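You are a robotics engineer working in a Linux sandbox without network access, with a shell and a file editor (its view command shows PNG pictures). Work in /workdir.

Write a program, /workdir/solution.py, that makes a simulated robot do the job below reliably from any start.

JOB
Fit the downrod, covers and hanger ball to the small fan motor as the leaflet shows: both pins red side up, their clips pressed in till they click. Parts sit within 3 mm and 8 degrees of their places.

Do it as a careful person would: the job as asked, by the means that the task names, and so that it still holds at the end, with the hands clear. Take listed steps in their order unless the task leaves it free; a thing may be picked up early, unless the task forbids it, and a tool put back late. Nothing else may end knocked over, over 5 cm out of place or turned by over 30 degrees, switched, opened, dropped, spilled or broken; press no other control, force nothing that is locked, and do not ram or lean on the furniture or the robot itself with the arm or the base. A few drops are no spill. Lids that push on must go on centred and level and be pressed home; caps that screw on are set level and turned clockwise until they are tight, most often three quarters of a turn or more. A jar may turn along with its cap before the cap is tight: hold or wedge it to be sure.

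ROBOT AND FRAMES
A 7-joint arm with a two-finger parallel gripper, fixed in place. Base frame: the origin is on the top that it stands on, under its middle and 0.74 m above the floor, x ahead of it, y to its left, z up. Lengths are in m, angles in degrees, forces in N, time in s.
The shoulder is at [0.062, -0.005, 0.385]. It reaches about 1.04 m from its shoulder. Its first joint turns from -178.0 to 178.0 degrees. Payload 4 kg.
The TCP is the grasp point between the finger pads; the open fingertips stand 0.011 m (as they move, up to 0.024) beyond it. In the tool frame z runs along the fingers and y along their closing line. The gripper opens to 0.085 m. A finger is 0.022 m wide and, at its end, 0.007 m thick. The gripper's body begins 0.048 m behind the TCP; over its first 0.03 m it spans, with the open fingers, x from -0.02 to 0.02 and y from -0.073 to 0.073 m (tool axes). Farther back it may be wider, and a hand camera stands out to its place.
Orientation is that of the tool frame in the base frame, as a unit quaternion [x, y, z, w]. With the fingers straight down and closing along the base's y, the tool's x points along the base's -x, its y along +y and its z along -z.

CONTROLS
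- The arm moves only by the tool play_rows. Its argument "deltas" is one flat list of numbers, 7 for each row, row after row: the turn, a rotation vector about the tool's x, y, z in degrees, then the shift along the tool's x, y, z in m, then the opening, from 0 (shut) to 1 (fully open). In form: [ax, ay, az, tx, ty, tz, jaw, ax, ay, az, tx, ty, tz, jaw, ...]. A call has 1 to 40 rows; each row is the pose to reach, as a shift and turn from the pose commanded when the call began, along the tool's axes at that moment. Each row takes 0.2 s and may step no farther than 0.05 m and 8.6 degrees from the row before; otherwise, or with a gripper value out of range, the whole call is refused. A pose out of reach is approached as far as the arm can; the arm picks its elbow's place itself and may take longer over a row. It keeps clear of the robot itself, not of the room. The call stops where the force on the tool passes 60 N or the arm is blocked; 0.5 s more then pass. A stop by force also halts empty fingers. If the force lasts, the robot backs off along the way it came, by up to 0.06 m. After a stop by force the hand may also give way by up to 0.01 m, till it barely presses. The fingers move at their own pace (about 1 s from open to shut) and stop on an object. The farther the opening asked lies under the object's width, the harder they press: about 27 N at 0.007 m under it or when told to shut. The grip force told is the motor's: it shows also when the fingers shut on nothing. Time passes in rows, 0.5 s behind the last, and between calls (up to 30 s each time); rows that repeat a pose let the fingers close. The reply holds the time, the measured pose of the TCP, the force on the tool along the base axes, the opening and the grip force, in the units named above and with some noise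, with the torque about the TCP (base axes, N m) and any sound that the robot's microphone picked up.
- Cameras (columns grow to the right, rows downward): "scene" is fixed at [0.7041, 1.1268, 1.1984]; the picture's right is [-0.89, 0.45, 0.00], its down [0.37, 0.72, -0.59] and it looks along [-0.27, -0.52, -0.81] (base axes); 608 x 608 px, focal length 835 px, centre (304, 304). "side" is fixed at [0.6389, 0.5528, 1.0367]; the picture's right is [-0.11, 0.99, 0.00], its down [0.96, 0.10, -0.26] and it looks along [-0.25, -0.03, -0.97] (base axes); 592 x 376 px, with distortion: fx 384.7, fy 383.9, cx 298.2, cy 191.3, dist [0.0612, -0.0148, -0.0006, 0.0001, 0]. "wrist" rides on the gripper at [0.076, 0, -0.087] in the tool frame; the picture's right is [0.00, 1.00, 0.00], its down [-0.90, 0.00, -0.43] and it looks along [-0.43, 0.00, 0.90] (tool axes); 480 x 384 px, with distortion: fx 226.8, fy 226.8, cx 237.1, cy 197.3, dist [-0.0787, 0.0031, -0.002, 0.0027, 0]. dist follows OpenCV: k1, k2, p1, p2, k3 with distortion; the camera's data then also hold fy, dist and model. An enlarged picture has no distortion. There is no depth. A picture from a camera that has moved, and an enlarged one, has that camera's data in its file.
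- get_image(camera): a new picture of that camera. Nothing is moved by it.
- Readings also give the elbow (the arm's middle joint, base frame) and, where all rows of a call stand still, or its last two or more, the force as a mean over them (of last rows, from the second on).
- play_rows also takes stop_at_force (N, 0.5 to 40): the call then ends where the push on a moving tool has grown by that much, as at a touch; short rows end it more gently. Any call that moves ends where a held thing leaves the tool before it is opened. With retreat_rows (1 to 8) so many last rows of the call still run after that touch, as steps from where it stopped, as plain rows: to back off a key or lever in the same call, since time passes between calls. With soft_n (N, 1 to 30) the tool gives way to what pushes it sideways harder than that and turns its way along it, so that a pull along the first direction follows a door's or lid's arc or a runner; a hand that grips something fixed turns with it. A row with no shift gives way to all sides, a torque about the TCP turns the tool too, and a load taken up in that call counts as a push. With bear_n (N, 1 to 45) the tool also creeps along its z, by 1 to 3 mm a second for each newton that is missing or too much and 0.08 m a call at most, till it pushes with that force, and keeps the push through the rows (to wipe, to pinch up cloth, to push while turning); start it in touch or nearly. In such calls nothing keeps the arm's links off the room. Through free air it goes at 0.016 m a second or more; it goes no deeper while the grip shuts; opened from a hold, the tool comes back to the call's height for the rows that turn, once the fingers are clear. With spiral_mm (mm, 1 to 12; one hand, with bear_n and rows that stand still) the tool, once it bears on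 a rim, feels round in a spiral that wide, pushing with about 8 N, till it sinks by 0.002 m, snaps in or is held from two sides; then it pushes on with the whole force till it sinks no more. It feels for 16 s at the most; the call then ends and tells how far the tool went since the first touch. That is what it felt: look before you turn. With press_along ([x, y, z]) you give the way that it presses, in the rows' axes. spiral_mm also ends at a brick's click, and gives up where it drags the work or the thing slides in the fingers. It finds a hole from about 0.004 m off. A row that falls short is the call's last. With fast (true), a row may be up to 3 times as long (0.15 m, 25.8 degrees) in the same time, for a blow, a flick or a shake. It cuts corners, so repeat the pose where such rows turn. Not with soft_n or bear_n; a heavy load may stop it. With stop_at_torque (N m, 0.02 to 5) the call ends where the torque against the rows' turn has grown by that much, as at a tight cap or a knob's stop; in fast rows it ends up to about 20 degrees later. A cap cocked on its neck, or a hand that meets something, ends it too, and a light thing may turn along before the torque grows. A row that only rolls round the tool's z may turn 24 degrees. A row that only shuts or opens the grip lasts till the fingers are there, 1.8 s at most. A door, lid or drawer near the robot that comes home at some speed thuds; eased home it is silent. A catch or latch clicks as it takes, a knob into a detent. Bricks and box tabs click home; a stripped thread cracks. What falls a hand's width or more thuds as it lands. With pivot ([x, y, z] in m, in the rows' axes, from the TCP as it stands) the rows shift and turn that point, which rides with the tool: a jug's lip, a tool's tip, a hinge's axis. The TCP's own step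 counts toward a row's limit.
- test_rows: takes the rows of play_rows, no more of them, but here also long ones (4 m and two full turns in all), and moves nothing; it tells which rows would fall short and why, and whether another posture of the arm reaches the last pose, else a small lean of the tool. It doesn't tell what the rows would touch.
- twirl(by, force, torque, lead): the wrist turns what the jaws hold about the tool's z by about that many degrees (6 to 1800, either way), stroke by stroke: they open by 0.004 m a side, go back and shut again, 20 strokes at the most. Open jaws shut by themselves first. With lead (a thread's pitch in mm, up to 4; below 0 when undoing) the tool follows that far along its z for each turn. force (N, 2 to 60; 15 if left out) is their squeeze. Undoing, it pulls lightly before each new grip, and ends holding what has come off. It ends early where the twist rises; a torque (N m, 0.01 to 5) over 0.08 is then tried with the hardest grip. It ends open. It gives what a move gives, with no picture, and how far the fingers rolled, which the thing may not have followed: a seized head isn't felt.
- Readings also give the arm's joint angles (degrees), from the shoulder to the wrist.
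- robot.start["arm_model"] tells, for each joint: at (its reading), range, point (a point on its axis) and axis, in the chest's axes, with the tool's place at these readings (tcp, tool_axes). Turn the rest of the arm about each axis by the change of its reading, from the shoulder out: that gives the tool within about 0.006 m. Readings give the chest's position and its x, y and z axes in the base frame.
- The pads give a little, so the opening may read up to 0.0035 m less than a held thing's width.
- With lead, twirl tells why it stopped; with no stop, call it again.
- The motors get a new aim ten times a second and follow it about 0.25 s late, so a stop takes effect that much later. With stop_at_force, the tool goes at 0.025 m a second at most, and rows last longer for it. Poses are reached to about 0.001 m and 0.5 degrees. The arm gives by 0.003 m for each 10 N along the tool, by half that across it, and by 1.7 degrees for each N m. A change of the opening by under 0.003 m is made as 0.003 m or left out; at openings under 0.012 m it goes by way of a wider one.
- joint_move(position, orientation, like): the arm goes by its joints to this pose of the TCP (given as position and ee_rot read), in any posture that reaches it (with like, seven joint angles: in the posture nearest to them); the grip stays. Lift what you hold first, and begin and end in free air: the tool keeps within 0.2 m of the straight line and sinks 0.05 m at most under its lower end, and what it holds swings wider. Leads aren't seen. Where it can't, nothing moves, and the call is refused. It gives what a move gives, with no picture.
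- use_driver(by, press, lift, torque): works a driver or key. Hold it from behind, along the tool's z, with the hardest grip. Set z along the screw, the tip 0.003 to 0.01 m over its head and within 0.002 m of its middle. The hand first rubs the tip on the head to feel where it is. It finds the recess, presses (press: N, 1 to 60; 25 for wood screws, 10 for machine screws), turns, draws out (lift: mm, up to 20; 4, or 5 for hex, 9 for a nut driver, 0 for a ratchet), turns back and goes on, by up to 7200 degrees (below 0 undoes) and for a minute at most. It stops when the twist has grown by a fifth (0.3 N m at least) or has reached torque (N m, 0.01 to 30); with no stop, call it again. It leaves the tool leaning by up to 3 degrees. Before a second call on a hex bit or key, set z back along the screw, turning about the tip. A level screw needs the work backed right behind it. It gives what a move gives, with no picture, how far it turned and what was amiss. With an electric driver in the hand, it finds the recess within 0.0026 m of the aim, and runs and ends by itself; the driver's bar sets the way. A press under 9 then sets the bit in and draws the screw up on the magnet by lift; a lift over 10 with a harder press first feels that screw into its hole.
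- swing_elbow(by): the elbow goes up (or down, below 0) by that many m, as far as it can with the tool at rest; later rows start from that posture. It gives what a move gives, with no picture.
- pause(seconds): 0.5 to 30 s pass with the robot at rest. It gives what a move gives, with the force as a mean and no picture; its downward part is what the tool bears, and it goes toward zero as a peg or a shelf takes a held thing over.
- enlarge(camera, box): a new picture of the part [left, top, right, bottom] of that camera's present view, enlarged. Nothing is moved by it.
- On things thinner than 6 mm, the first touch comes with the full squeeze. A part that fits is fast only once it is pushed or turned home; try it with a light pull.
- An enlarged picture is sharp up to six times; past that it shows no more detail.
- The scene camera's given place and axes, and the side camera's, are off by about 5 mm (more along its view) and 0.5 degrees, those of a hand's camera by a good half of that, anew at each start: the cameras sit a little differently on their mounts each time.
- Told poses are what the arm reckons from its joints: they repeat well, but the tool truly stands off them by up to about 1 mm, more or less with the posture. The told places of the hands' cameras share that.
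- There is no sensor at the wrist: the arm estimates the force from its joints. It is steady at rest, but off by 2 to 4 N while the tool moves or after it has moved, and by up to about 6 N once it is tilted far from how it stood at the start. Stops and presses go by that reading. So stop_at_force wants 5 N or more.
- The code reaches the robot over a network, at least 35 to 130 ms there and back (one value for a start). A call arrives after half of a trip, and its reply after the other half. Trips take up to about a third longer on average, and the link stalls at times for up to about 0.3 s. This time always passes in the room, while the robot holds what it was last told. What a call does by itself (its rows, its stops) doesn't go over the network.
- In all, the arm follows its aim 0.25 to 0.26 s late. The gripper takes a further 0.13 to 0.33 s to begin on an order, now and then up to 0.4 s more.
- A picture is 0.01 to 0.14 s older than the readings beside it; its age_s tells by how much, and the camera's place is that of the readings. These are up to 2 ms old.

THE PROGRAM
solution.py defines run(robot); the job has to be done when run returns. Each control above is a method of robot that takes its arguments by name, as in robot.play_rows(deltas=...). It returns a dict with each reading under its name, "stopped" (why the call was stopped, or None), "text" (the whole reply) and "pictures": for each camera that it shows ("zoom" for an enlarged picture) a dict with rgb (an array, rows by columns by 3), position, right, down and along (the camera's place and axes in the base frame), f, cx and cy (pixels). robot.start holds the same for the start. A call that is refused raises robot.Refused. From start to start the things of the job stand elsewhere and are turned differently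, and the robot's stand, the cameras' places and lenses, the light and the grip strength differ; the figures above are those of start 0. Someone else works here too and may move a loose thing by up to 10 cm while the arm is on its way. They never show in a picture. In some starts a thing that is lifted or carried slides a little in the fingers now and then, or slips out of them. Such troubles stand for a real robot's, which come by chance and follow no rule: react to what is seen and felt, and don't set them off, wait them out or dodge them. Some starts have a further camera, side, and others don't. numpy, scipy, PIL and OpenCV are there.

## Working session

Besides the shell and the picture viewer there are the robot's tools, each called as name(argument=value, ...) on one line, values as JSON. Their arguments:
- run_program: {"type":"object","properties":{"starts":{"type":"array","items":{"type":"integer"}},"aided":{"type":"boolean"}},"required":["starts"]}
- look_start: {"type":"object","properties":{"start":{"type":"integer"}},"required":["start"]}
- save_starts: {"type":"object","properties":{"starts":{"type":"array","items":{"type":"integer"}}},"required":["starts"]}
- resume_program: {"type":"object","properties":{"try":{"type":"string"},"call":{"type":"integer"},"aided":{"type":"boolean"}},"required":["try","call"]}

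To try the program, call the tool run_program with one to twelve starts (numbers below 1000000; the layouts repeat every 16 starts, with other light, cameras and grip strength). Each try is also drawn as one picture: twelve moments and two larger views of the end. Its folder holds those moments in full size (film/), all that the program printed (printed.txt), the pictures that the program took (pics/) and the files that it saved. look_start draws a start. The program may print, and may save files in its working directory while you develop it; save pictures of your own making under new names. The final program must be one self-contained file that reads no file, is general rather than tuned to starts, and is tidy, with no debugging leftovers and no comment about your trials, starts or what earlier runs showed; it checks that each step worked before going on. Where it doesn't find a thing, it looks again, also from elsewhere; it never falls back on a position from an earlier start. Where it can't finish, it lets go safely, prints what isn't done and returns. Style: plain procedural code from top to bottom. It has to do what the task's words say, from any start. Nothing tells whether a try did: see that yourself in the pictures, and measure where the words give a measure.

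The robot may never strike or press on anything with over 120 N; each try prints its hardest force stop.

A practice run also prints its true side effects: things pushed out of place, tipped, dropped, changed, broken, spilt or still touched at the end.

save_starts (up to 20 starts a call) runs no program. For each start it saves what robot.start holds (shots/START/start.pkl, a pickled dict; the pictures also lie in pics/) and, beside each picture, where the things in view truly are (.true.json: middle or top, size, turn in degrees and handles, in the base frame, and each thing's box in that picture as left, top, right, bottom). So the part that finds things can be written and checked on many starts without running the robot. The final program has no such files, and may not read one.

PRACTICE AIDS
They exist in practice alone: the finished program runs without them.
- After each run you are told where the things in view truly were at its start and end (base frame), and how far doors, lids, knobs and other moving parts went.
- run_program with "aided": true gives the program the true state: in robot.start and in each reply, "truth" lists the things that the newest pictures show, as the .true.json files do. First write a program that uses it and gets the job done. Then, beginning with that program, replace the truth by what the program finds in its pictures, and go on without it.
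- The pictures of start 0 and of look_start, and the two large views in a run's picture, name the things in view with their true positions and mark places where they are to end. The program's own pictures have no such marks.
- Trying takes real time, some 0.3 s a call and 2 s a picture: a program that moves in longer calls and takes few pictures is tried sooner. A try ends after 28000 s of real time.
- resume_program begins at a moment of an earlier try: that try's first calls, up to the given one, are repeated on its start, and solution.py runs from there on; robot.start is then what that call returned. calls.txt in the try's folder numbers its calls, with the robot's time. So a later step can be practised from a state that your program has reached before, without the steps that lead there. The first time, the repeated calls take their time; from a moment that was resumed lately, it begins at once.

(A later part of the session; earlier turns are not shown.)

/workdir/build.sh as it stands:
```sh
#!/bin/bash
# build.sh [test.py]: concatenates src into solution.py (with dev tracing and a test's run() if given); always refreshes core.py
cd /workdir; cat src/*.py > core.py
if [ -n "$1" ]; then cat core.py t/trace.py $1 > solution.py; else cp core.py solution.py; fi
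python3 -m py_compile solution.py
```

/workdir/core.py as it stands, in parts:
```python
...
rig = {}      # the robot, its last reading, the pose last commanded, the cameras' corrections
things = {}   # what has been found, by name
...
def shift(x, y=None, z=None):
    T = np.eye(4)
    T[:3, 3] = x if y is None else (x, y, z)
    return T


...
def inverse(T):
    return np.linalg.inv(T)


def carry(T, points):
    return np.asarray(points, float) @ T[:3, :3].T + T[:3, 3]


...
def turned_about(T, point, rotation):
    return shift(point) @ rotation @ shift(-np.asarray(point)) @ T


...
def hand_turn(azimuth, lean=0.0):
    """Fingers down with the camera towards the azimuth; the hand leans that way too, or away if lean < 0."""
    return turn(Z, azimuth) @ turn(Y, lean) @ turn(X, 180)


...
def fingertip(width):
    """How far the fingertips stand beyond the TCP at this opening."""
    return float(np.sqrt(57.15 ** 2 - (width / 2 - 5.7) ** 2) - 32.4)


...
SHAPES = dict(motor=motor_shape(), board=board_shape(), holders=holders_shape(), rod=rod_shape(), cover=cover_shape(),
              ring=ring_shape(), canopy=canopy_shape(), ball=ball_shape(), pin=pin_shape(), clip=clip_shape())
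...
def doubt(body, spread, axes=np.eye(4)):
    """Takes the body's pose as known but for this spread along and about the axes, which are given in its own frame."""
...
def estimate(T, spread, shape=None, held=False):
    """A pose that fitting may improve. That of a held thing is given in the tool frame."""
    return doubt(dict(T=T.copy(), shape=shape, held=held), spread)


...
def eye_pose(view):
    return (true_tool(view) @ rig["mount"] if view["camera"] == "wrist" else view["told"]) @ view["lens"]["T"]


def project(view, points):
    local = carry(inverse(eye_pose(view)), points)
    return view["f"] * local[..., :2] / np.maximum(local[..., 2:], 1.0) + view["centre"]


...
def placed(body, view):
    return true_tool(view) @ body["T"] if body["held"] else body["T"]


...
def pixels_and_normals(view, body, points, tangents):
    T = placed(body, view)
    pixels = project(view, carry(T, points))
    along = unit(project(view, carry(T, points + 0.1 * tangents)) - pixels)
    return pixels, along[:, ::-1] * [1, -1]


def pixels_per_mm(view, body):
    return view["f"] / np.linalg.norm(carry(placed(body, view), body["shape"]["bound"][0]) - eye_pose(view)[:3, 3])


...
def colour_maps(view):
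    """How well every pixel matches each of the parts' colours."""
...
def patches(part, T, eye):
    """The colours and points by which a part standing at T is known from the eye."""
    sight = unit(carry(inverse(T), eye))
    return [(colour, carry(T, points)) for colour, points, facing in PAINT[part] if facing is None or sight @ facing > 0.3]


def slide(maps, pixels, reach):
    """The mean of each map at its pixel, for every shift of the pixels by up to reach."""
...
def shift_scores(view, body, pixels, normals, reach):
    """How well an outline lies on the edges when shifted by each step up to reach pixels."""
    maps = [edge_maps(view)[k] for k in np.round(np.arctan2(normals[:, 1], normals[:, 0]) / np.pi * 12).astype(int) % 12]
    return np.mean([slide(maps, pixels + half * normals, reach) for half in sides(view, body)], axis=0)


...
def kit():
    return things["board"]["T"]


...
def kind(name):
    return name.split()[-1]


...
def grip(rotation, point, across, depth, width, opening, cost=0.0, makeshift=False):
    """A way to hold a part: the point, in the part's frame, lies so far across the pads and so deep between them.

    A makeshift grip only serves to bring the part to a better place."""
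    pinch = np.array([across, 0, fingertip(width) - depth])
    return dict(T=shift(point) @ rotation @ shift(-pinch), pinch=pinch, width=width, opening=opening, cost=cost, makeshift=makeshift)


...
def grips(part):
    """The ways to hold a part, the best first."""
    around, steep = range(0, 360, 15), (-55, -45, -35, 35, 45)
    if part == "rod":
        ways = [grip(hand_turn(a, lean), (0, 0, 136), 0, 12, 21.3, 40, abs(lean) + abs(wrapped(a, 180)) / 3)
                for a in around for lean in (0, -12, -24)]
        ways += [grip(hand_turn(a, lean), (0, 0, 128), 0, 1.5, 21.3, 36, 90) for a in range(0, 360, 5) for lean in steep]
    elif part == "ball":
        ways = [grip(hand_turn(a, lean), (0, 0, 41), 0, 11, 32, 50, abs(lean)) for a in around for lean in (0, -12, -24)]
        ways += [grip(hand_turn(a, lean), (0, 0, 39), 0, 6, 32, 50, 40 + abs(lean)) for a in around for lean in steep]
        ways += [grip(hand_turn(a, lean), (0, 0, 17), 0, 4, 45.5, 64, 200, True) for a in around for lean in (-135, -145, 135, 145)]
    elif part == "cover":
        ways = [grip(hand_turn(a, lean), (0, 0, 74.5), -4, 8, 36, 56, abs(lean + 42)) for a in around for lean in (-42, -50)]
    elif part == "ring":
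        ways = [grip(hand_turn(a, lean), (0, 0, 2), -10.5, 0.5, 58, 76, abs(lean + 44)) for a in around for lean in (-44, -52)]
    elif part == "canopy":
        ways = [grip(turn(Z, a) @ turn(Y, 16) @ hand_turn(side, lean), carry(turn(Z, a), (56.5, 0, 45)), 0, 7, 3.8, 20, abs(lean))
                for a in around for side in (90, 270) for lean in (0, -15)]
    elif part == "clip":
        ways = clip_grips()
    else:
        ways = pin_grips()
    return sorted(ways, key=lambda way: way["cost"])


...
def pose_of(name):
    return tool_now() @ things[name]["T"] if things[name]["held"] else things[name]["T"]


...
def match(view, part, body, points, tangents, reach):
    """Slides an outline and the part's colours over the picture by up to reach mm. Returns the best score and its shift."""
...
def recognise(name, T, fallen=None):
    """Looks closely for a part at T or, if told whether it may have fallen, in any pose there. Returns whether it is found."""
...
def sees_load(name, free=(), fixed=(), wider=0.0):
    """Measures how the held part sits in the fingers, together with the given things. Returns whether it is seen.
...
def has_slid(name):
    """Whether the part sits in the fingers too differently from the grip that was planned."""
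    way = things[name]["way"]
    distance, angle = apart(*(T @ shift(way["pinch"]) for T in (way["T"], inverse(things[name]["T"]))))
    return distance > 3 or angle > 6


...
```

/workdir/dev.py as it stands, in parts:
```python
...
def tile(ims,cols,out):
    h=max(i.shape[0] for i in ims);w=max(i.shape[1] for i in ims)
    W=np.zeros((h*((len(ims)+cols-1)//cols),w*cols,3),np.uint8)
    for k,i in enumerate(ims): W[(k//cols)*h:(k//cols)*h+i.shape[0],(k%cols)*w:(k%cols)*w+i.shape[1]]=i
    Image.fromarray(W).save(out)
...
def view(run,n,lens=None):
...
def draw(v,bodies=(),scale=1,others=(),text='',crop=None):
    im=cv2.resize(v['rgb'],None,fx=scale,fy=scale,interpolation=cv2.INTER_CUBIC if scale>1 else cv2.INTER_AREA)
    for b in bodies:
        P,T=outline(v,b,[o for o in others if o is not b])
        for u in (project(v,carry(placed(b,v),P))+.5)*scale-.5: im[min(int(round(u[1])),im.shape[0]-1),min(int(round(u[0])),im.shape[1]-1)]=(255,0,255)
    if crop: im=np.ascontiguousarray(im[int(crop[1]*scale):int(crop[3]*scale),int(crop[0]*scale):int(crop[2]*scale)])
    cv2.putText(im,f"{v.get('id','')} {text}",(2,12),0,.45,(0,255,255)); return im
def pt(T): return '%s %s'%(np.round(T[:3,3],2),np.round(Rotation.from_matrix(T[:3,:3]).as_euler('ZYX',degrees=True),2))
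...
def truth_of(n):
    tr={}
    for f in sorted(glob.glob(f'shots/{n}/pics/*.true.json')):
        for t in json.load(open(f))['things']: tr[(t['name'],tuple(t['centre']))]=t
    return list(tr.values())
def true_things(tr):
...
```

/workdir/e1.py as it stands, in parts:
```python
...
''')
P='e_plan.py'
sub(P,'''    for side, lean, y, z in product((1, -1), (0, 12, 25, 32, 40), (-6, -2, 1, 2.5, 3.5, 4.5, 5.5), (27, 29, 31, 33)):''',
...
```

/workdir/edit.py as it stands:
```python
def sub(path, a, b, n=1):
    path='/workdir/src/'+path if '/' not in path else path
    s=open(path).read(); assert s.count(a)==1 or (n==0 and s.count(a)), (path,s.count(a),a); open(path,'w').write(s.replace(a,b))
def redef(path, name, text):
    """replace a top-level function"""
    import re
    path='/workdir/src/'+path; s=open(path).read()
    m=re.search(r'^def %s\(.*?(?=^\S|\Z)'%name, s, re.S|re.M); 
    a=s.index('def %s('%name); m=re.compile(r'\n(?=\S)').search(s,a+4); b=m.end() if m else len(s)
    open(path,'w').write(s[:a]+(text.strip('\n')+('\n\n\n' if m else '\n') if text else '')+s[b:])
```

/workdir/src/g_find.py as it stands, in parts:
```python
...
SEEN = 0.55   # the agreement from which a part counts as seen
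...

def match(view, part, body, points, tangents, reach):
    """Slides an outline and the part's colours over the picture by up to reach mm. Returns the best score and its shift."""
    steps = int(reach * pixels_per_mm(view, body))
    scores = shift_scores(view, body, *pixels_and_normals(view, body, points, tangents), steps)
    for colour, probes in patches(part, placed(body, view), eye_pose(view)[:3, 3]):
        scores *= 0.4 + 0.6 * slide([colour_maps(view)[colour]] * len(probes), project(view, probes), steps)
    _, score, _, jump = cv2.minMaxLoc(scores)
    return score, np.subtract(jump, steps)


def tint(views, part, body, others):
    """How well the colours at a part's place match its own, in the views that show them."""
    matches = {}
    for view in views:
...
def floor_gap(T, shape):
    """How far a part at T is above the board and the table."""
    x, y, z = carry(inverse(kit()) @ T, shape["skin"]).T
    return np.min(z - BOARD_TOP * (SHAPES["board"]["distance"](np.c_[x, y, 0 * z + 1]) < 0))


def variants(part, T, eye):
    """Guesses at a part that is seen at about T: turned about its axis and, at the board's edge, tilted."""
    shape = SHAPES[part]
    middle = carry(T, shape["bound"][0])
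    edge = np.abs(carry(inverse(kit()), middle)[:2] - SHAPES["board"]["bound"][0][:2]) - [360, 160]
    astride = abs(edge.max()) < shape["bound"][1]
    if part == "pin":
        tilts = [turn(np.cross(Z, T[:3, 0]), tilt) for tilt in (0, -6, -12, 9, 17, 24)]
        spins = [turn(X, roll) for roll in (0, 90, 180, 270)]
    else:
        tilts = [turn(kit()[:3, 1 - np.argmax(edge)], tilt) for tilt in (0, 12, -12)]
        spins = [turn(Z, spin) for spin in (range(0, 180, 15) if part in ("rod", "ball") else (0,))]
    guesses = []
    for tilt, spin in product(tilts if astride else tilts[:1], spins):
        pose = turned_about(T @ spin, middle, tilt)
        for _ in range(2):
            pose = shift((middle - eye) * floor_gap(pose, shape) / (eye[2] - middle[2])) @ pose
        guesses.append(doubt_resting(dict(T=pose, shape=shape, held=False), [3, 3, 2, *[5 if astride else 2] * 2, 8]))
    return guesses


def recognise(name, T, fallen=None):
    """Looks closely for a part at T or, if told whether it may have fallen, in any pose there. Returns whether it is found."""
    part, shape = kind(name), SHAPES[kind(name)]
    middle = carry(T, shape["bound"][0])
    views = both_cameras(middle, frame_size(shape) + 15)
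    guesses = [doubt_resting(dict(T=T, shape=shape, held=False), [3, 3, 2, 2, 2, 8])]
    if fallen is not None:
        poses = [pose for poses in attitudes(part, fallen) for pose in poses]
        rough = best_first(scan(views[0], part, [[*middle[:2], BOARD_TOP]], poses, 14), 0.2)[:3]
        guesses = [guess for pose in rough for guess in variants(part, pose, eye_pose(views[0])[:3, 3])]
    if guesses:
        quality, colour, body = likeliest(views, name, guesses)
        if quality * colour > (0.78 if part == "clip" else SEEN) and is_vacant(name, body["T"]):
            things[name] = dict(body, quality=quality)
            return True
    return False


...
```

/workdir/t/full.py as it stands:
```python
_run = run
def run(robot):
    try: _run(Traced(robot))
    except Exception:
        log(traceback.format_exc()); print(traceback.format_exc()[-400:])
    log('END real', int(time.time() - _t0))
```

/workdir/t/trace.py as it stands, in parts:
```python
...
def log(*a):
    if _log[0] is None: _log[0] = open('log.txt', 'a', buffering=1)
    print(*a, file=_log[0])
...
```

```bash
cd /workdir && python3 - <<'EOF'
from edit import *
sub('e_plan.py','''for a in range(0, 360, 5) for lean in steep]
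''','''for a in range(0, 360, 5) for lean in steep]
        ways += [grip(hand_turn(a, lean), (0, 0, 76), 0, 3, 21.3, 36, 150, True) for a in range(0, 360, 10) for lean in across]
''')
sub('e_plan.py','''    around, steep = range(0, 360, 15), (-55, -45, -35, 35, 45)''','''    around, steep, across = range(0, 360, 15), (-55, -45, -35, 35, 45), (-115, -90, -65, 65, 90, 115)''')
sub('e_plan.py','''4, 45.5, 64, 200, True) for a in around for lean in (-135, -145, 135, 145)]''','''4, 45.5, 64, 200, True) for a in around for lean in (-135, -145, 135, 145)]
        ways += [grip(hand_turn(a, lean), (0, 0, 33), 0, 5, 32, 50, 150, True) for a in around for lean in across]''')
sub('e_plan.py','''for a in around for lean in (-42, -50)]''','''for a in around for lean in (-42, -50)]
        ways += [grip(hand_turn(a, lean), (0, 0, 75), 0, 5, 36, 56, 150, True) for a in around for lean in across]''')
EOF
./build.sh t/full.py
cat > t/off.py <<'EOF'
# helpers to replay saved views through the present code
import core,time
from dev import *
def load_views(run,ids):
    vs=[view(run,ids[0])]
    for i in ids[1:]:
        vs.append(view(run,i,rig['lens'])); vs[-1]['drift']=vs[0]['drift']
    rig['tool']=vs[0]['tool'].copy()
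    for k,sp in (('wrist',[.01]*6),('scene',[.8,.8,1.7,.03,.03,.11])): doubt(rig['lens'][k],sp)
    things.clear()
    for k,(T,h) in vs[0]['things'].items(): things[k]=estimate(T,[1]*6,SHAPES[k.split()[-1]],held=h)
    core.both_cameras=lambda *a: vs
    return vs
def K(T): return pt(inverse(kit())@T)
EOF
cat > t/o1.py <<'EOF'
from t.off import *
for run,ids,name in (('016_start115',(31,32),'rod'),('016_start115',(33,34),'rod')):
    vs=load_views(run,ids); th=things[name]; print(run,ids,th['held'],K(pose_of(name)))
    th.update(way=dict(pinch=np.array([0,0,fingertip(21.3)-12]),T=inverse(th['T'])),anchor=th['T'],quality=0.9)
    t=time.process_time(); T0=th['T']; r=sees_load(name); print(r,th['quality'],pt(inverse(T0)@th['T']),has_slid(name),time.process_time()-t)
tile([draw(v,[th]) for v in vs],2,'v/a.png')
EOF
rm -f v/a.png; python3 -m t.o1; grep -n "RECOGNISE" runs/016_start127/log.txt runs/016_start120/log.txt runs/016_start114/log.txt | cut -c1-170 | head -60
```

```text
016_start115 (31, 32) True [174.44  65.26  54.44] [24.99  0.08  0.09]
True 0.8435580546532094 [ 0.69  0.37 -1.76] [-0.06 -0.26  0.14] False 0.19680786800000005
016_start115 (33, 34) True [ -1.29  -0.38 139.38] [ 0.01  0.6  -0.04]
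True 0.786519052891852 [25.86  2.74 -5.3 ] [  0.08 -11.25   1.17] True 3.948064115
runs/016_start127/log.txt:49:RECOGNISE cover True q 0.86 tint 0.94 [  -5.  -172.9    8.4] [-90.    0.1   0.2] [86 34 34]
runs/016_start127/log.txt:54:RECOGNISE rod True q 0.82 tint 0.75 [176.   63.8   9.8] [26.  -0.1 -0.2] 
runs/016_start127/log.txt:59:RECOGNISE ball True q 0.92 tint 0.95 [275.3  55.6   9.8] [-29.9   0.1   0.3] 
runs/016_start127/log.txt:64:RECOGNISE lower pin True q 0.84 tint 0.87 [ 258.6 -124.5   17.1] [-88.2  -6.1   0. ] [84 56 73 52]
runs/016_start127/log.txt:69:RECOGNISE upper pin False q 0.36 tint 0.73 [ 248.8 -201.3   15.9] [-110.    -6.5   90. ] [27 33 36 23 25 26 34 24 23 33 29 26 23 30 32 24]
runs/016_start127/log.txt:74:RECOGNISE upper pin False q 0.34 tint 0.58 [ 242.6 -191.4   15.9] [-0.  -6.5 90. ] [28 24 30 26 21 22 23 22 27 26 34 32 18 20 25 22]
runs/016_start127/log.txt:79:RECOGNISE upper pin False q 0.39 tint 0.76 [ 264.6 -185.    15.9] [160.   -6.5   0. ] [37 31 26 25 37 31 28 21 39 31 28 25 30 18 24 22]
runs/016_start127/log.txt:84:RECOGNISE upper pin False q 0.37 tint 0.69 [  39.8 -190.9   15.9] [180.   -6.5  90. ] [21 31 37 27 16 19 27 21 22 32 35 25 19 22 25 20]
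runs/016_start127/log.txt:96:RECOGNISE canopy True q 0.78 tint 0.8 [-353.1    4.2    9.3] [-90.    0.2  -0.2] [78 44 46]
runs/016_start127/log.txt:101:RECOGNISE ring True q 0.97 tint 1.0 [-218.2   44.9    9.7] [-90.    0.1  -0.1] 
runs/016_start127/log.txt:106:RECOGNISE upper pin False q 0.29 tint 0.56 [-232.1 -192.2   15.9] [-0.  -6.5 90. ] [24 28 26 29 15 21 25 29 23 26 28 27 19 19 24 18]
runs/016_start127/log.txt:111:RECOGNISE upper pin False q 0.31 tint 0.53 [-310.1 -191.6   15.9] [-0.  -6.5 90. ] [27 28 29 27 17 21 22 31 20 23 27 26 16 18 18 18]
runs/016_start127/log.txt:116:RECOGNISE upper pin False q 0.30 tint 0.49 [-121.1 -191.9   15.9] [-0.  -6.5 90. ] [22 25 25 26 16 20 19 20 21 24 26 22 16 19 16 30]
runs/016_start127/log.txt:128:RECOGNISE upper pin False q 0.35 tint 0.59 [ -99.4 -192.1   15.9] [-0.  -6.5 90. ] [22 29 28 35 17 26 21 26 23 25 28 34 15 22 20 19]
runs/016_start127/log.txt:133:RECOGNISE upper pin False q 0.32 tint 0.46 [-172.5 -192.2   15.9] [-0.  -6.5 90. ] [23 31 28 29 16 26 24 28 21 27 28 32 18 24 22 22]
runs/016_start127/log.txt:138:RECOGNISE upper pin False q 0.35 tint 0.49 [-343.  -188.9   15.9] [170.   -6.5  90. ] [20 33 27 32 20 31 24 35 24 32 28 31 23 28 27 32]
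runs/016_start127/log.txt:143:RECOGNISE upper pin False q 0.35 tint 0.54 [ -56.4 -192.3   15.9] [-0.  -6.5 90. ] [26 30 31 35 21 27 26 31 26 30 30 35 18 26 24 30]
runs/016_start127/log.txt:155:RECOGNISE upper pin False q 0.40 tint 0.71 [  51.4 -192.6   15.9] [180.   -6.5  90. ] [26 40 32 31 24 38 30 29 24 36 34 29 23 34 28 26]
runs/016_start127/log.txt:160:RECOGNISE upper pin False q 0.34 tint 0.61 [ 242.8 -192.2   15.9] [-0.  -6.5 90. ] [24 31 34 32 22 27 28 24 27 27 34 29 24 24 30 32]
runs/016_start127/log.txt:165:RECOGNISE upper pin False q 0.30 tint 0.6 [ 151.4 -191.8   15.9] [-0.  -6.5 90. ] [25 24 30 26 19 24 23 27 22 24 30 30 19 20 23 22]
runs/016_start127/log.txt:170:RECOGNISE upper pin False q 0.38 tint 0.64 [ 263.  -191.9   15.9] [180.   -6.5  90. ] [25 34 38 30 25 30 30 24 26 38 34 28 21 29 31 24]
runs/016_start127/log.txt:182:RECOGNISE upper pin False q 0.34 tint 0.48 [-163.3 -193.1   15.9] [-0.  -6.5 90. ] [23 32 32 31 20 28 29 29 21 29 30 34 16 25 21 30]
runs/016_start127/log.txt:187:RECOGNISE upper pin False q 0.34 tint 0.58 [-315.2 -193.3   15.9] [-0.  -6.5 90. ] [24 30 33 32 21 28 26 28 26 29 33 34 17 28 21 24]
runs/016_start127/log.txt:192:RECOGNISE upper pin False q 0.35 tint 0.57 [-311.2 -196.9   15.9] [180.   -6.5  90. ] [24 31 35 29 19 32 24 28 29 35 30 29 22 32 24 25]
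runs/016_start127/log.txt:197:RECOGNISE upper pin False q 0.29 tint 0.5 [-362.5 -184.5   15.9] [-90.   -6.5  90. ] [24 29 28 29 17 28 24 21 19 23 24 27 20 26 22 26]
runs/016_start127/log.txt:209:RECOGNISE upper pin False q 0.42 tint 0.69 [-90.1 134.5  15.9] [10.  -6.5 90. ] [40 32 26 42 28 38 36 37 26 38 32 36 24 31 28 28]
runs/016_start127/log.txt:214:RECOGNISE upper pin False q 0.42 tint 0.45 [-66.3 130.5  15.9] [180.   -6.5  90. ] [29 33 34 29 24 32 31 26 30 35 40 29 26 33 31 42]
runs/016_start127/log.txt:219:RECOGNISE upper pin False q 0.33 tint 0.61 [-174.2 -127.5   15.9] [30.  -6.5 90. ] [27 31 32 33]
runs/016_start127/log.txt:224:RECOGNISE upper pin False q 0.40 tint 0.62 [-81.9 134.   15.9] [170.   -6.5  90. ] [36 40 36 35 24 28 32 31 31 38 33 38 34 39 31 39]
runs/016_start127/log.txt:236:RECOGNISE upper pin False q 0.27 tint 0.58 [-325.3  131.5   15.9] [180.   -6.5  90. ] [21 27 26 24 20 24 26 22 22 22 24 27 20 22 25 26]
runs/016_start127/log.txt:241:RECOGNISE upper pin False q 0.41 tint 0.68 [-357.8   66.1   15.9] [-90.   -6.5  90. ] [36 41 37 34 22 31 28 25 38 40 41 31 21 20 27 15]
runs/016_start127/log.txt:246:RECOGNISE upper pin False q 0.25 tint 0.54 [-274.5  135.3   15.9] [10.  -6.5 90. ] [15 23 19 24 17 18 19 19 20 23 22 25 18 21 23 22]
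runs/016_start127/log.txt:251:RECOGNISE upper pin False q 0.42 tint 0.59 [-89.4 131.7  15.9] [180.   -6.5  90. ] [28 34 33 27 29 33 27 24 29 39 31 28 28 42 32 37]
runs/016_start120/log.txt:49:RECOGNISE cover True q 0.74 tint 0.89 [ 164.2 -124.     8.9] [-45.2  -0.1   0.1] 
runs/016_start120/log.txt:54:RECOGNISE rod False q 0.51 tint 0.24 [175.  65.   9.] [25.  0.  0.] 
runs/016_start120/log.txt:59:RECOGNISE rod False q 0.28 tint 1.0 [ 46.5 -87.8   9. ] [-45.2   0.   -0. ] 
runs/016_start120/log.txt:64:RECOGNISE rod False q 0.22 tint 0.5 [ 155.9 -100.9    9. ] [-45.2   0.   -0. ] 
runs/016_start120/log.txt:69:RECOGNISE rod False q 0.25 tint 0.9 [177.9 159.    9. ] [-45.2   0.   -0. ] 
runs/016_start120/log.txt:74:RECOGNISE ball True q 0.80 tint 0.93 [275.5  54.9  10.4] [-29.9   0.2   0.3] 
runs/016_start120/log.txt:79:RECOGNISE lower pin True q 0.61 tint 0.96 [ 249.7 -195.8   11.2] [-90.4  17.2   0.8] [48 31 43 35 36 35 38 37 58 30 41 31 61 45 47 41]
runs/016_start120/log.txt:84:RECOGNISE upper pin False q 0.26 tint 0.64 [153.   90.6  15.9] [-45.2  -6.5  90. ] [19 26 24 21 15 24 24 19 17 23 22 20 15 21 21 16]
runs/016_start120/log.txt:89:RECOGNISE upper pin False q 0.36 tint 0.5 [  21.5 -177.5   15.9] [ 4.8 -6.5 90. ] [24 28 32 30 25 22 29 33 36 22 33 29 19 26 26 22]
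runs/016_start120/log.txt:101:RECOGNISE canopy True q 0.86 tint 0.85 [-208.1   49.1    8.9] [-45.2  -0.    0.1] 
runs/016_start120/log.txt:106:RECOGNISE rod False q 0.33 tint 0.95 [-139.5  172.1    9. ] [-45.2   0.   -0. ] 
runs/016_start120/log.txt:118:RECOGNISE rod True q 0.58 tint 0.36 [175.8  63.8   9.7] [24.9 -0.  -0.3] 
runs/016_start120/log.txt:123:RECOGNISE upper pin False q 0.32 tint 0.56 [ -19.5 -178.5   15.9] [-5.2 -6.5 90. ] [22 25 32 28 21 20 32 26 27 32 31 32 21 30 25 27]
runs/016_start120/log.txt:128:RECOGNISE upper pin False q 0.34 tint 0.53 [   1.4 -180.8   15.9] [174.8  -6.5  90. ] [25 34 27 28 25 28 31 27 24 28 29 28 26 28 28 22]
runs/016_start120/log.txt:140:RECOGNISE upper pin True q 0.62 tint 0.85 [ 346.5 -148.2   17.5] [-126.5  -16.6   -0.4] [55 42 44 33 62 50 51 44 53 38 43 34 43 39 34 31]
runs/016_start120/log.txt:152:RECOGNISE ring True q 0.90 tint 1.0 [-331.8  -97.3    9.3] [-45.2  -0.1   0.2] [90 78 68]
runs/016_start114/log.txt:49:RECOGNISE cover True q 0.84 tint 1.0 [ 193.4 -121.4    8.5] [180.   -0.1  -0.2] 
runs/016_start114/log.txt:54:RECOGNISE rod True q 0.86 tint 0.82 [173.2  64.2  10.3] [25.2  0.3  0.1] 
runs/016_start114/log.txt:59:RECOGNISE ball True q 0.87 tint 0.93 [275.3  55.2  10.5] [-30.1  -0.1   0.2] 
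runs/016_start114/log.txt:64:RECOGNISE lower pin True q 0.78 tint 0.84 [334.5  54.   18. ] [99.5 -5.2 -1.5] [78 58 71 51 54 45 46 46 47 44 46 38 36 29 28 29]
runs/016_start114/log.txt:76:RECOGNISE canopy True q 0.97 tint 1.0 [-221.3   81.5    8.6] [180.    0.   -0.3] [97 54 69]
runs/016_start114/log.txt:81:RECOGNISE ring True q 0.95 tint 1.0 [-324.  -173.5    9.8] [-180.    -0.5   -0.1] [95 95 95]
runs/016_start114/log.txt:86:RECOGNISE upper pin True q 0.84 tint 0.84 [ -67.4 -139.2   17. ] [80.7 -6.1  0.7] [84 61 73 48]
runs/016_start114/log.txt:832:RECOGNISE upper pin False q 0.41 tint 0.61 [ 133.3 -200.6   15.9] [-10.   -6.5  90. ] [23 41 30 35 25 39 28 29 23 34 26 32 24 35 30 30]
runs/016_start114/log.txt:837:RECOGNISE upper pin False q 0.39 tint 0.79 [ -40.5 -179.7   15.9] [180.   -6.5  90. ] [27 37 28 37 28 39 32 33 28 32 29 35 28 32 31 36]
runs/016_start114/log.txt:842:RECOGNISE upper pin True q 0.86 tint 1.0 [113.1  30.4  15.9] [-135.2   -5.5   -0.5] [86 75 84 68]
runs/016_start114/log.txt:871:RECOGNISE upper pin False q 0.37 tint 0.57 [-89.9  74.1  15.9] [10.  -6.5 90. ] [27 34 37 16]
```

```bash
cd /workdir && cat > t/o2.py <<'EOF'
import re,sys,glob,warnings
from t.off import *
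warnings.simplefilter('ignore')
part,nparts=int(sys.argv[1]),int(sys.argv[2]); want=sys.argv[3].split(',')
cases=[]
for f in sorted(glob.glob('runs/01[56]_*/log.txt')):
    run=f.split('/')[1]; last=[]; nf=0
    for line in open(f):
        if 'checkpoint' in line: break
        m=re.match(r'\s+view (\d+)',line)
        if m: last=(last+[int(m[1])])[-2:]
        m=re.match(r'RECOGNISE (.*?) (True|False) q (\S+) tint (\S+) \[(.*?)\] \[(.*?)\]',line)
        if m and kind(m[1]) in want: cases.append((run,last,m[1],m[2]=='True',float(m[3]),np.array(m[5].split(),float),np.array(m[6].split(),float)))
_l=core.likeliest; got={}
def lk(*a):
    r=_l(*a); got['r']=r; return r
core.likeliest=lk
for i,(run,ids,name,old,q,p,e) in enumerate(cases):
    if i%nparts!=part: continue
    n=int(run.split('start')[1])%16
    tt=true_things(truth_of(n)); Kt=tt['board']['T']
    T=shift(p); T[:3,:3]=Rotation.from_euler('ZYX',e,degrees=True).as_matrix(); mid=SHAPES[kind(name)]['bound'][0]
    cands=[inverse(Kt)@t['T'] for k,t in tt.items() if k.split()[0]==kind(name)]
    if not cands: continue
    near=min(cands,key=lambda C:np.linalg.norm(carry(C,mid)-carry(T,mid))); d=np.linalg.norm(carry(near,mid)-carry(T,mid))
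    if d>25 and i%5: continue
    vs=load_views(run,ids); things.pop(name,None); got.clear(); t=time.process_time()
    hold=kind(name)=='rod' and d<5
    r=recognise(name,kit()@T,None if hold else False)
    s=''
    if 'r' in got:
        B=inverse(kit())@got['r'][2]['T']; s='q %.2f col %.2f'%got['r'][:2]+' err %.1f'%np.linalg.norm(carry(B,mid)-carry(near,mid))+' '+pt(B).split('] ')[1]+' true '+pt(near).split('] ')[1]
    print('!!' if r!=(d<25) else '  ',run[4:],ids[0],name,'d %.0f'%d,'old %.2f'%q,r,s,'cpu %.0f'%(time.process_time()-t),flush=True)
EOF
(timeout 560 python3 -m t.o2 0 2 pin,rod > /tmp/m1.txt 2>&1 & timeout 560 python3 -m t.o2 1 2 pin,rod > /tmp/m2.txt 2>&1; wait; cat /tmp/m1.txt /tmp/m2.txt | sed 's/  */ /g' | sort -k2,2 | cut -c1-150)
```

```text
 start101 14 rod d 1 old 0.97 True q 0.97 col 1.00 err 0.8 [25.61 -0.06 -0.27] true [25. 0. 0.] cpu 0
 start102 14 rod d 1 old 0.95 True q 0.95 col 1.00 err 0.7 [24.99 0.01 -0.06] true [25. 0. 0.] cpu 0
 start103 14 rod d 1 old 0.98 True q 0.97 col 1.00 err 2.3 [27.5 -0.09 0.33] true [25. 0. 0.] cpu 0
 start104 14 rod d 1 old 0.89 True q 0.97 col 0.98 err 1.1 [24.95 -0.22 0.07] true [25. 0. 0.] cpu 0
 start106 14 rod d 1 old 0.97 True q 0.98 col 0.99 err 1.2 [23.01 -0.1 -0.12] true [25. 0. 0.] cpu 0
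 start108 14 rod d 1 old 0.96 True q 0.95 col 1.00 err 1.5 [25.63 0.12 0.08] true [25. 0. 0.] cpu 0
 start109 14 rod d 2 old 0.92 True q 0.93 col 1.00 err 1.7 [24.41 -0.16 -0.44] true [25. 0. 0.] cpu 0
 start111 14 rod d 1 old 0.97 True q 0.97 col 1.00 err 1.0 [24.49 -0.07 -0.13] true [25. 0. 0.] cpu 0
 start113 14 rod d 1 old 0.99 True q 0.99 col 1.00 err 1.6 [24.71 -0.05 0.11] true [25. 0. 0.] cpu 0
 start114 14 rod d 2 old 0.86 True q 0.96 col 0.87 err 2.6 [25.26 0.31 0.1 ] true [25. 0. 0.] cpu 0
 start115 14 rod d 0 old 0.97 True q 0.96 col 0.99 err 0.3 [24.68 0.07 0.24] true [25. 0. 0.] cpu 0
 start117 14 rod d 3 old 0.86 True q 0.95 col 0.91 err 3.6 [24.07 -0.18 0.12] true [25. 0. 0.] cpu 0
 start119 14 rod d 1 old 0.93 True q 0.93 col 1.00 err 2.2 [26.14 -0.02 -0.08] true [25. 0. 0.] cpu 0
 start122 14 rod d 1 old 0.93 True q 0.97 col 0.94 err 1.2 [24.77 -0.21 0.11] true [25. 0. 0.] cpu 0
 start124 14 rod d 1 old 0.84 True q 0.96 col 0.88 err 0.7 [25.05 -0.02 0.14] true [25. 0. 0.] cpu 0
 start125 14 rod d 2 old 0.90 True q 0.97 col 0.93 err 1.7 [24.59 -0.23 0.17] true [25. 0. 0.] cpu 0
 start126 14 rod d 1 old 0.96 True q 0.98 col 0.98 err 1.5 [24.47 -0.02 0.17] true [25. 0. 0.] cpu 0
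 start127 14 rod d 2 old 0.82 True q 0.97 col 0.85 err 2.0 [26.15 -0.09 -0.12] true [25. 0. 0.] cpu 0
 start96 14 rod d 1 old 0.70 True q 0.97 col 0.74 err 1.7 [23.76 -0.04 -0.05] true [25. 0. 0.] cpu 0
 start97 14 rod d 1 old 0.84 True q 0.98 col 0.86 err 1.3 [24.83 -0.24 0.19] true [25. 0. 0.] cpu 0
 start98 14 rod d 2 old 0.82 True q 0.96 col 0.87 err 1.9 [25.1 0.38 -0.03] true [25. 0. 0.] cpu 0
 start99 14 rod d 1 old 0.93 True q 0.98 col 0.92 err 1.3 [24.87 -0.19 0.13] true [25. 0. 0.] cpu 0
 start112 16 rod d 1 old 0.91 True q 0.98 col 1.00 err 1.2 [24.92 -0.21 0.06] true [25. 0. 0.] cpu 0
 start101 18 lower pin d 1 old 0.80 True q 0.93 col 0.89 err 1.3 [-12.05 -5.95 -1.32] true [-12. -6. 0.] cpu 2
 start102 18 lower pin d 1 old 0.73 True q 0.94 col 0.94 err 0.7 [ 6.37 -6.09 -0.79] true [ 6. -6. 0.] cpu 2
 start104 18 lower pin d 2 old 0.72 True q 0.80 col 0.93 err 0.7 [-89.82 19.86 0.82] true [-90. -20. 0.] cpu 3
 start106 18 lower pin d 3 old 0.67 True q 0.85 col 0.95 err 1.8 [-130.74 9.06 1.3 ] true [-131. -9. 0.] cpu 3
 start109 18 lower pin d 2 old 0.84 True q 0.90 col 0.97 err 1.9 [55.87 -6.37 0.42] true [56. -6. 0.] cpu 2
 start111 18 lower pin d 1 old 0.74 True q 0.91 col 0.97 err 2.0 [-88.43 -6.02 0.7 ] true [-88. -6. 0.] cpu 2
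 start113 18 lower pin d 2 old 0.78 True q 0.79 col 0.96 err 2.1 [49.97 -7.56 -0.29] true [51. -6. -0.] cpu 2
 start114 18 lower pin d 3 old 0.78 True q 0.90 col 0.91 err 4.2 [100.47 -6.46 2.05] true [100. -6. 0.] cpu 2
 start115 18 lower pin d 2 old 0.80 True q 0.90 col 0.92 err 1.2 [-9.35 -6.02 -0.65] true [-9. -6. 0.] cpu 2
 start117 18 lower pin d 2 old 0.77 True q 0.90 col 0.92 err 1.0 [-12.48 -6.23 -0.94] true [-12. -6. 0.] cpu 2
 start119 18 lower pin d 1 old 0.84 True q 0.87 col 0.96 err 2.4 [164.29 -6.1 1.23] true [164. -6. 0.] cpu 2
 start122 18 lower pin d 3 old 0.75 True q 0.85 col 0.88 err 2.6 [-131.12 9.35 -1.02] true [-131. -9. 0.] cpu 3
 start125 18 lower pin d 1 old 0.87 True q 0.89 col 0.98 err 1.4 [56.12 -6.36 -0.42] true [56. -6. 0.] cpu 2
 start126 18 lower pin d 2 old 0.77 True q 0.90 col 0.95 err 1.5 [-2.39 -6.07 0.83] true [-2. -6. 0.] cpu 2
 start127 18 lower pin d 2 old 0.84 True q 0.91 col 0.92 err 2.1 [-88.15 -6.1 0.05] true [-88. -6. 0.] cpu 1
 start96 18 lower pin d 2 old 0.69 True q 0.80 col 0.90 err 1.7 [-140.76 -18.17 -1.28] true [-143. -14. 0.] cpu 2
 start97 18 lower pin d 3 old 0.80 True q 0.87 col 0.97 err 2.3 [51.36 -6.23 0.27] true [51. -6. -0.] cpu 2
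 start98 18 lower pin d 1 old 0.84 True q 0.92 col 0.92 err 3.0 [100.96 -7.07 1.77] true [100. -6. 0.] cpu 3
 start99 18 lower pin d 2 old 0.79 True q 0.86 col 0.89 err 2.2 [-9.32 -6.24 0.93] true [-9. -6. 0.] cpu 2
 start101 20 upper pin d 0 old 0.79 True q 0.86 col 0.88 err 1.3 [-34.48 10.2 -86.45] true [-35. -5. 90.] cpu 3
 start102 20 upper pin d 1 old 0.85 True q 0.88 col 0.94 err 0.7 [152.64 -7.63 -0.49] true [153. -6. 0.] cpu 2
 start103 20 lower pin d 2 old 0.83 True q 0.85 col 0.97 err 1.6 [-122.33 -6.14 1.52] true [-122. -6. 0.] cpu 1
 start108 20 lower pin d 3 old 0.69 True q 0.92 col 0.97 err 2.7 [98.84 -1.55 -2.77] true [100. -6. 0.] cpu 1
 start109 20 upper pin d 1 old 0.89 True q 0.92 col 0.97 err 1.4 [-94.12 -6.01 0.39] true [-94. -6. 0.] cpu 3
 start111 20 upper pin d 1 old 0.67 True q 0.92 col 0.93 err 1.5 [ 65.24 -18.9 0.49] true [ 65. -19. 0.] cpu 3
 start112 20 lower pin d 3 old 0.63 True q 0.89 col 0.94 err 2.5 [-142.97 -14.05 -2.32] true [-143. -14. 0.] cpu 4
 start113 20 upper pin d 1 old 0.85 True q 0.91 col 0.93 err 2.3 [155.84 -5.74 -0.73] true [156. -6. 0.] cpu 1
 start115 20 upper pin d 11 old 0.62 True q 0.84 col 0.96 err 5.6 [ 2.13 -6.15 -1.5 ] true [ 2. -6. 0.] cpu 4
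 start117 20 upper pin d 1 old 0.66 True q 0.75 col 0.90 err 1.1 [-34.2 9.45 -89.68] true [-35. -5. 90.] cpu 3
 start119 20 upper pin d 2 old 0.83 True q 0.75 col 0.95 err 2.0 [-122.74 -6.93 -0.43] true [-122. -6. 0.] cpu 2
 start122 20 upper pin d 33 old 0.36 False cpu 0
 start124 20 lower pin d 5 old 0.67 True q 0.86 col 0.93 err 2.1 [99.6 -5.97 0.06] true [100. -6. 0.] cpu 3
 start125 20 upper pin d 2 old 0.89 True q 0.94 col 0.97 err 1.6 [-94.21 -5.77 0.45] true [-94. -6. 0.] cpu 2
 start96 20 upper pin d 4 old 0.67 True q 0.86 col 0.90 err 0.9 [ 80.63 -19.17 -1.05] true [ 81. -19. -0.] cpu 4
 start97 20 upper pin d 2 old 0.78 True q 0.87 col 0.90 err 1.5 [155.63 -6.22 -0.64] true [156. -6. 0.] cpu 2
 start103 22 upper pin d 1 old 0.87 True q 0.93 col 0.94 err 1.5 [163.94 -5.46 0.96] true [164. -6. 0.] cpu 2
 start108 22 upper pin d 5 old 0.40 True q 0.93 col 0.97 err 2.6 [98.88 -1.66 -1.96] true [100. -6. 0.] cpu 1
 start126 22 upper pin d 2 old 0.73 True q 0.74 col 0.86 err 4.8 [139.94 -12.83 -0.66] true [137. -19. 0.] cpu 2
 start104 24 upper pin d 3 old 0.64 True q 0.83 col 0.87 err 1.0 [-129.4 -9.93 -1.13] true [-130. -10. 0.] cpu 2
 start112 24 upper pin d 4 old 0.58 True q 0.92 col 0.91 err 1.7 [ 80.59 -19.23 0.04] true [ 81. -19. -0.] cpu 4
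 start120 24 lower pin d 1 old 0.61 True q 0.82 col 0.97 err 1.3 [-89.76 19.7 1.43] true [-90. -20. 0.] cpu 3
 start99 24 upper pin d 171 old 0.37 False q 0.55 col 0.83 err 156.8 [-160.12 18.18 -83.59] true [ 2. -6. 0.] cpu 3
 start106 25 upper pin d 2 old 0.91 True q 0.94 col 0.97 err 2.1 [154.84 -5.95 -1.37] true [155. -6. 0.] cpu 1
 start114 25 upper pin d 2 old 0.84 True q 0.90 col 0.92 err 1.7 [80.7 -5.32 -2.07] true [81. -6. 0.] cpu 2
 start98 25 upper pin d 1 old 0.85 True q 0.92 col 0.91 err 1.2 [81.03 -6.15 -1.31] true [81. -6. 0.] cpu 2
 start127 26 upper pin d 195 old 0.37 False q 0.40 col 0.83 err 196.5 [ 174.75 3.17 -169.56] true [ 65. -19. 0.] cpu 2
 start108 27 upper pin d 1 old 0.88 True q 0.90 col 0.98 err 0.6 [-3.89 -6.06 -0.27] true [-4. -6. 0.] cpu 2
 start122 29 upper pin d 0 old 0.87 True q 0.86 col 0.90 err 1.2 [155.84 -6.8 -0.91] true [155. -6. 0.] cpu 1
 start124 29 upper pin d 1 old 0.87 True q 0.89 col 0.97 err 0.7 [-3.83 -5.84 1.22] true [-4. -6. 0.] cpu 2
 start99 32 upper pin d 1 old 0.77 True q 0.85 col 0.94 err 2.3 [ 2.33 -5.13 -1.67] true [ 2. -6. 0.] cpu 4
 start120 36 rod d 1 old 0.58 True q 0.94 col 0.62 err 1.4 [24.91 -0.03 -0.29] true [25. 0. 0.] cpu 0
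 start120 38 upper pin d 285 old 0.32 False cpu 0
 start127 42 upper pin d 439 old 0.32 False q 0.45 col 0.69 err 457.5 [ -4.88 -8.36 -95.5 ] true [ 65. -19. 0.] cpu 3
 start120 43 upper pin d 2 old 0.62 True q 0.81 col 0.92 err 2.8 [-129.74 -10.29 -0.02] true [-130. -10. 0.] cpu 2
 start127 53 upper pin d 116 old 0.30 False q 0.34 col 0.74 err 126.5 [ 5.53 -13.62 178.96] true [ 65. -19. 0.] cpu 3
 start127 64 upper pin d 614 old 0.29 False q 0.44 col 0.70 err 614.5 [ -89.89 -6.28 -175.33] true [ 65. -19. 0.] cpu 2
 start127 76 upper pin d 615 old 0.27 False cpu 0
!! start120 14 rod d 0 old 0.51 False q 0.94 col 0.53 err 3.2 [28.02 -0.13 0.14] true [25. 0. 0.] cpu 0
!! start124 22 upper pin d 4 old 0.79 False q 0.84 col 0.93 err 2.7 [99.64 -5.7 -0.86] true [100. -6. 0.] cpu 4
!! start127 20 upper pin d 12 old 0.36 False q 0.38 col 0.87 err 9.3 [-114.33 1.5 177.21] true [ 65. -19. 0.] cpu 3
!! start127 51 upper pin d 25 old 0.34 False q 0.49 col 0.76 err 25.5 [ -5.36 -6.33 174.76] true [ 65. -19. 0.] cpu 2
!! start99 20 upper pin d 13 old 0.36 False q 0.63 col 0.84 err 8.8 [ 2.17 -15.62 3.75] true [ 2. -6. 0.] cpu 4
```

```bash
cd /workdir && cat > t/o3.py <<'EOF'
from t.off import *
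ims=[]
for run,i in (('016_start120',14),('016_start127',20),('015_start99',20)):
    vs=load_views(run,(i,i+1))
    for v in vs: ims.append(cv2.resize(v['rgb'],(480,384 if v['camera']=='wrist' else 480)))
tile(ims[0::2]+ims[1::2],3,'v/a.png')
EOF
rm -f v/a.png; python3 -m t.o3 && echo ok
```

```text
ok
```

View /workdir/v/a.png

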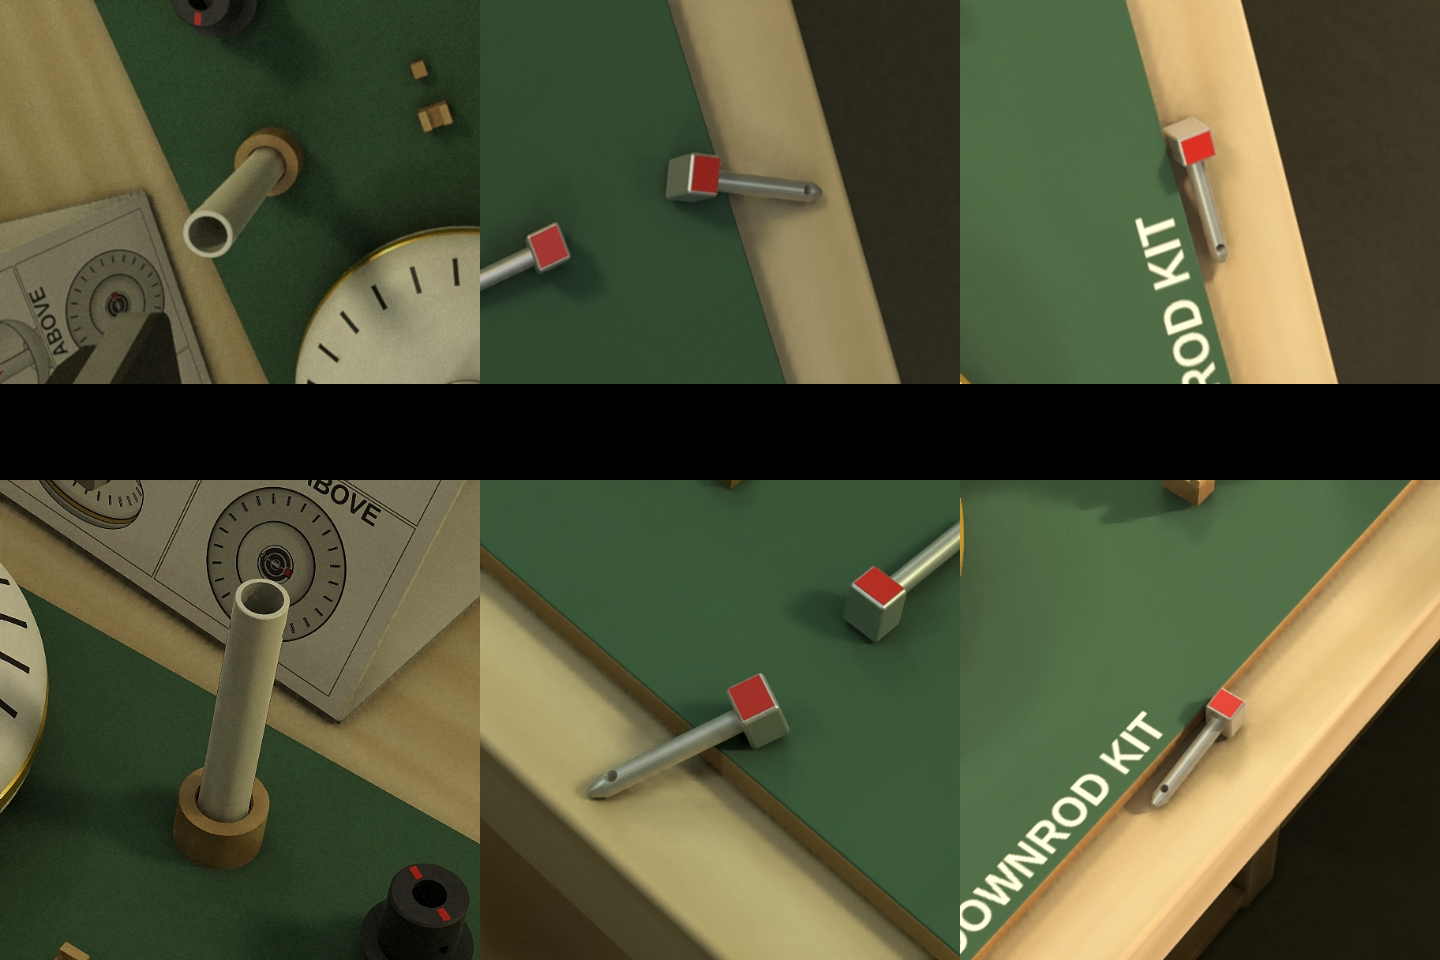

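```bash
cd /workdir && python3 - <<'EOF'
from edit import *
redef('g_find.py','match','''
def match(view, part, body, points, tangents, reach):
    """Slides an outline and the part's colours over the picture by up to reach mm. Returns the best score and its shift."""
    steps = int(reach * pixels_per_mm(view, body))
    scores = shift_scores(view, body, *pixels_and_normals(view, body, points, tangents), steps)
    colours = patches(part, placed(body, view), eye_pose(view)[:3, 3])
    for colour, probes in colours:
        weight = 0.35 if colour == "other" else 0.6
        scores *= 1 - weight + weight * slide([colour_maps(view)[colour]] * len(probes), project(view, probes), steps)
    _, score, _, jump = cv2.minMaxLoc(scores)
    telling = part != "pin" or any(colour == "red" for colour, _ in colours)
    return score * (1.0 if telling else 0.75), np.subtract(jump, steps)
''')
sub('g_find.py','''    for tilt, spin in product(tilts if astride else tilts[:1], spins):
        pose = turned_about(T @ spin, middle, tilt)
        for _ in range(2):
            pose = shift((middle - eye) * floor_gap(pose, shape) / (eye[2] - middle[2])) @ pose
''','''    for (tilt, on_table), spin in product([(tilts[0], True)] * astride + [(tilt, False) for tilt in tilts[:9 if astride else 1]], spins):
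        pose = turned_about(T @ spin, middle, tilt)
        for _ in range(2):
            gap = carry(pose, shape["skin"])[:, 2].min() if on_table else floor_gap(pose, shape)
            pose = shift((middle - eye) * gap / (eye[2] - middle[2])) @ pose
''')
sub('g_find.py','astride = abs(edge.max()) < shape["bound"][1]','astride = bool(abs(edge.max()) < shape["bound"][1])')
sub('g_find.py','poses, 14), 0.2)[:3]','poses, 20), 0.15)[:4]')
sub('g_find.py','if quality * colour > (0.78 if part == "clip" else SEEN) and is_vacant','if max(quality * colour, quality - 0.3) > (0.78 if part == "clip" else 0.58) and is_vacant')
EOF
./build.sh t/full.py
(timeout 560 python3 -m t.o2 0 2 pin,rod > /tmp/m1.txt 2>&1 & timeout 560 python3 -m t.o2 1 2 pin,rod > /tmp/m2.txt 2>&1; wait; cat /tmp/m1.txt /tmp/m2.txt | sed 's/  */ /g' | sort -k2,2 | grep -E '!!|False|q 0\.[0-7]|start127|start99' | cut -c1-150; cat /tmp/m1.txt /tmp/m2.txt | wc -l)
```

```text
 start127 14 rod d 2 old 0.82 True q 0.97 col 0.85 err 2.0 [26.15 -0.09 -0.12] true [25. 0. 0.] cpu 0
 start99 14 rod d 1 old 0.93 True q 0.98 col 0.92 err 1.3 [24.87 -0.19 0.13] true [25. 0. 0.] cpu 0
 start113 18 lower pin d 2 old 0.78 True q 0.79 col 0.96 err 2.1 [49.97 -7.56 -0.29] true [51. -6. -0.] cpu 2
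 start127 18 lower pin d 2 old 0.84 True q 0.91 col 0.92 err 2.1 [-88.15 -6.1 0.05] true [-88. -6. 0.] cpu 2
 start99 18 lower pin d 2 old 0.79 True q 0.86 col 0.89 err 2.2 [-9.32 -6.24 0.93] true [-9. -6. 0.] cpu 2
 start117 20 upper pin d 1 old 0.66 True q 0.75 col 0.90 err 1.1 [-34.2 9.45 -89.68] true [-35. -5. 90.] cpu 4
 start122 20 upper pin d 33 old 0.36 False cpu 0
 start127 20 upper pin d 12 old 0.36 True q 0.88 col 0.83 err 2.3 [ 65.23 -18.92 1.61] true [ 65. -19. 0.] cpu 4
 start99 20 upper pin d 13 old 0.36 True q 0.87 col 0.96 err 2.7 [ 2.18 -6.06 -1.04] true [ 2. -6. 0.] cpu 4
 start126 22 upper pin d 2 old 0.73 True q 0.74 col 0.86 err 4.8 [139.94 -12.83 -0.66] true [137. -19. 0.] cpu 4
 start99 24 upper pin d 171 old 0.37 False q 0.51 col 0.74 err 180.3 [ 14.57 -16.93 100.24] true [ 2. -6. 0.] cpu 5
 start127 26 upper pin d 195 old 0.37 False q 0.45 col 0.87 err 199.7 [ 175.83 -10.4 -176.87] true [ 65. -19. 0.] cpu 4
 start108 27 upper pin d 1 old 0.88 True q 0.79 col 0.97 err 1.1 [-2.67 -7.64 -1.4 ] true [-4. -6. 0.] cpu 2
 start99 32 upper pin d 1 old 0.77 True q 0.85 col 0.94 err 2.3 [ 2.33 -5.13 -1.67] true [ 2. -6. 0.] cpu 4
 start120 38 upper pin d 285 old 0.32 False cpu 1
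 start127 42 upper pin d 439 old 0.32 False q 0.46 col 0.68 err 465.3 [ -4.73 -6.91 -95.27] true [ 65. -19. 0.] cpu 4
 start127 53 upper pin d 116 old 0.30 False q 0.40 col 0.71 err 128.8 [ 6.32 -5.41 169.53] true [ 65. -19. 0.] cpu 5
 start127 64 upper pin d 614 old 0.29 False q 0.49 col 0.69 err 614.5 [-91.64 1.28 102.85] true [ 65. -19. 0.] cpu 3
 start127 76 upper pin d 615 old 0.27 False q 0.34 col 0.80 err 606.7 [173.56 17.78 95.57] true [-88. -6. 0.] cpu 3
!! start124 22 upper pin d 4 old 0.79 False q 0.84 col 0.93 err 2.7 [99.64 -5.7 -0.86] true [100. -6. 0.] cpu 4
!! start127 51 upper pin d 25 old 0.34 False q 0.45 col 0.79 err 25.5 [ -5.49 -9.44 -96.18] true [ 65. -19. 0.] cpu 4
85
```

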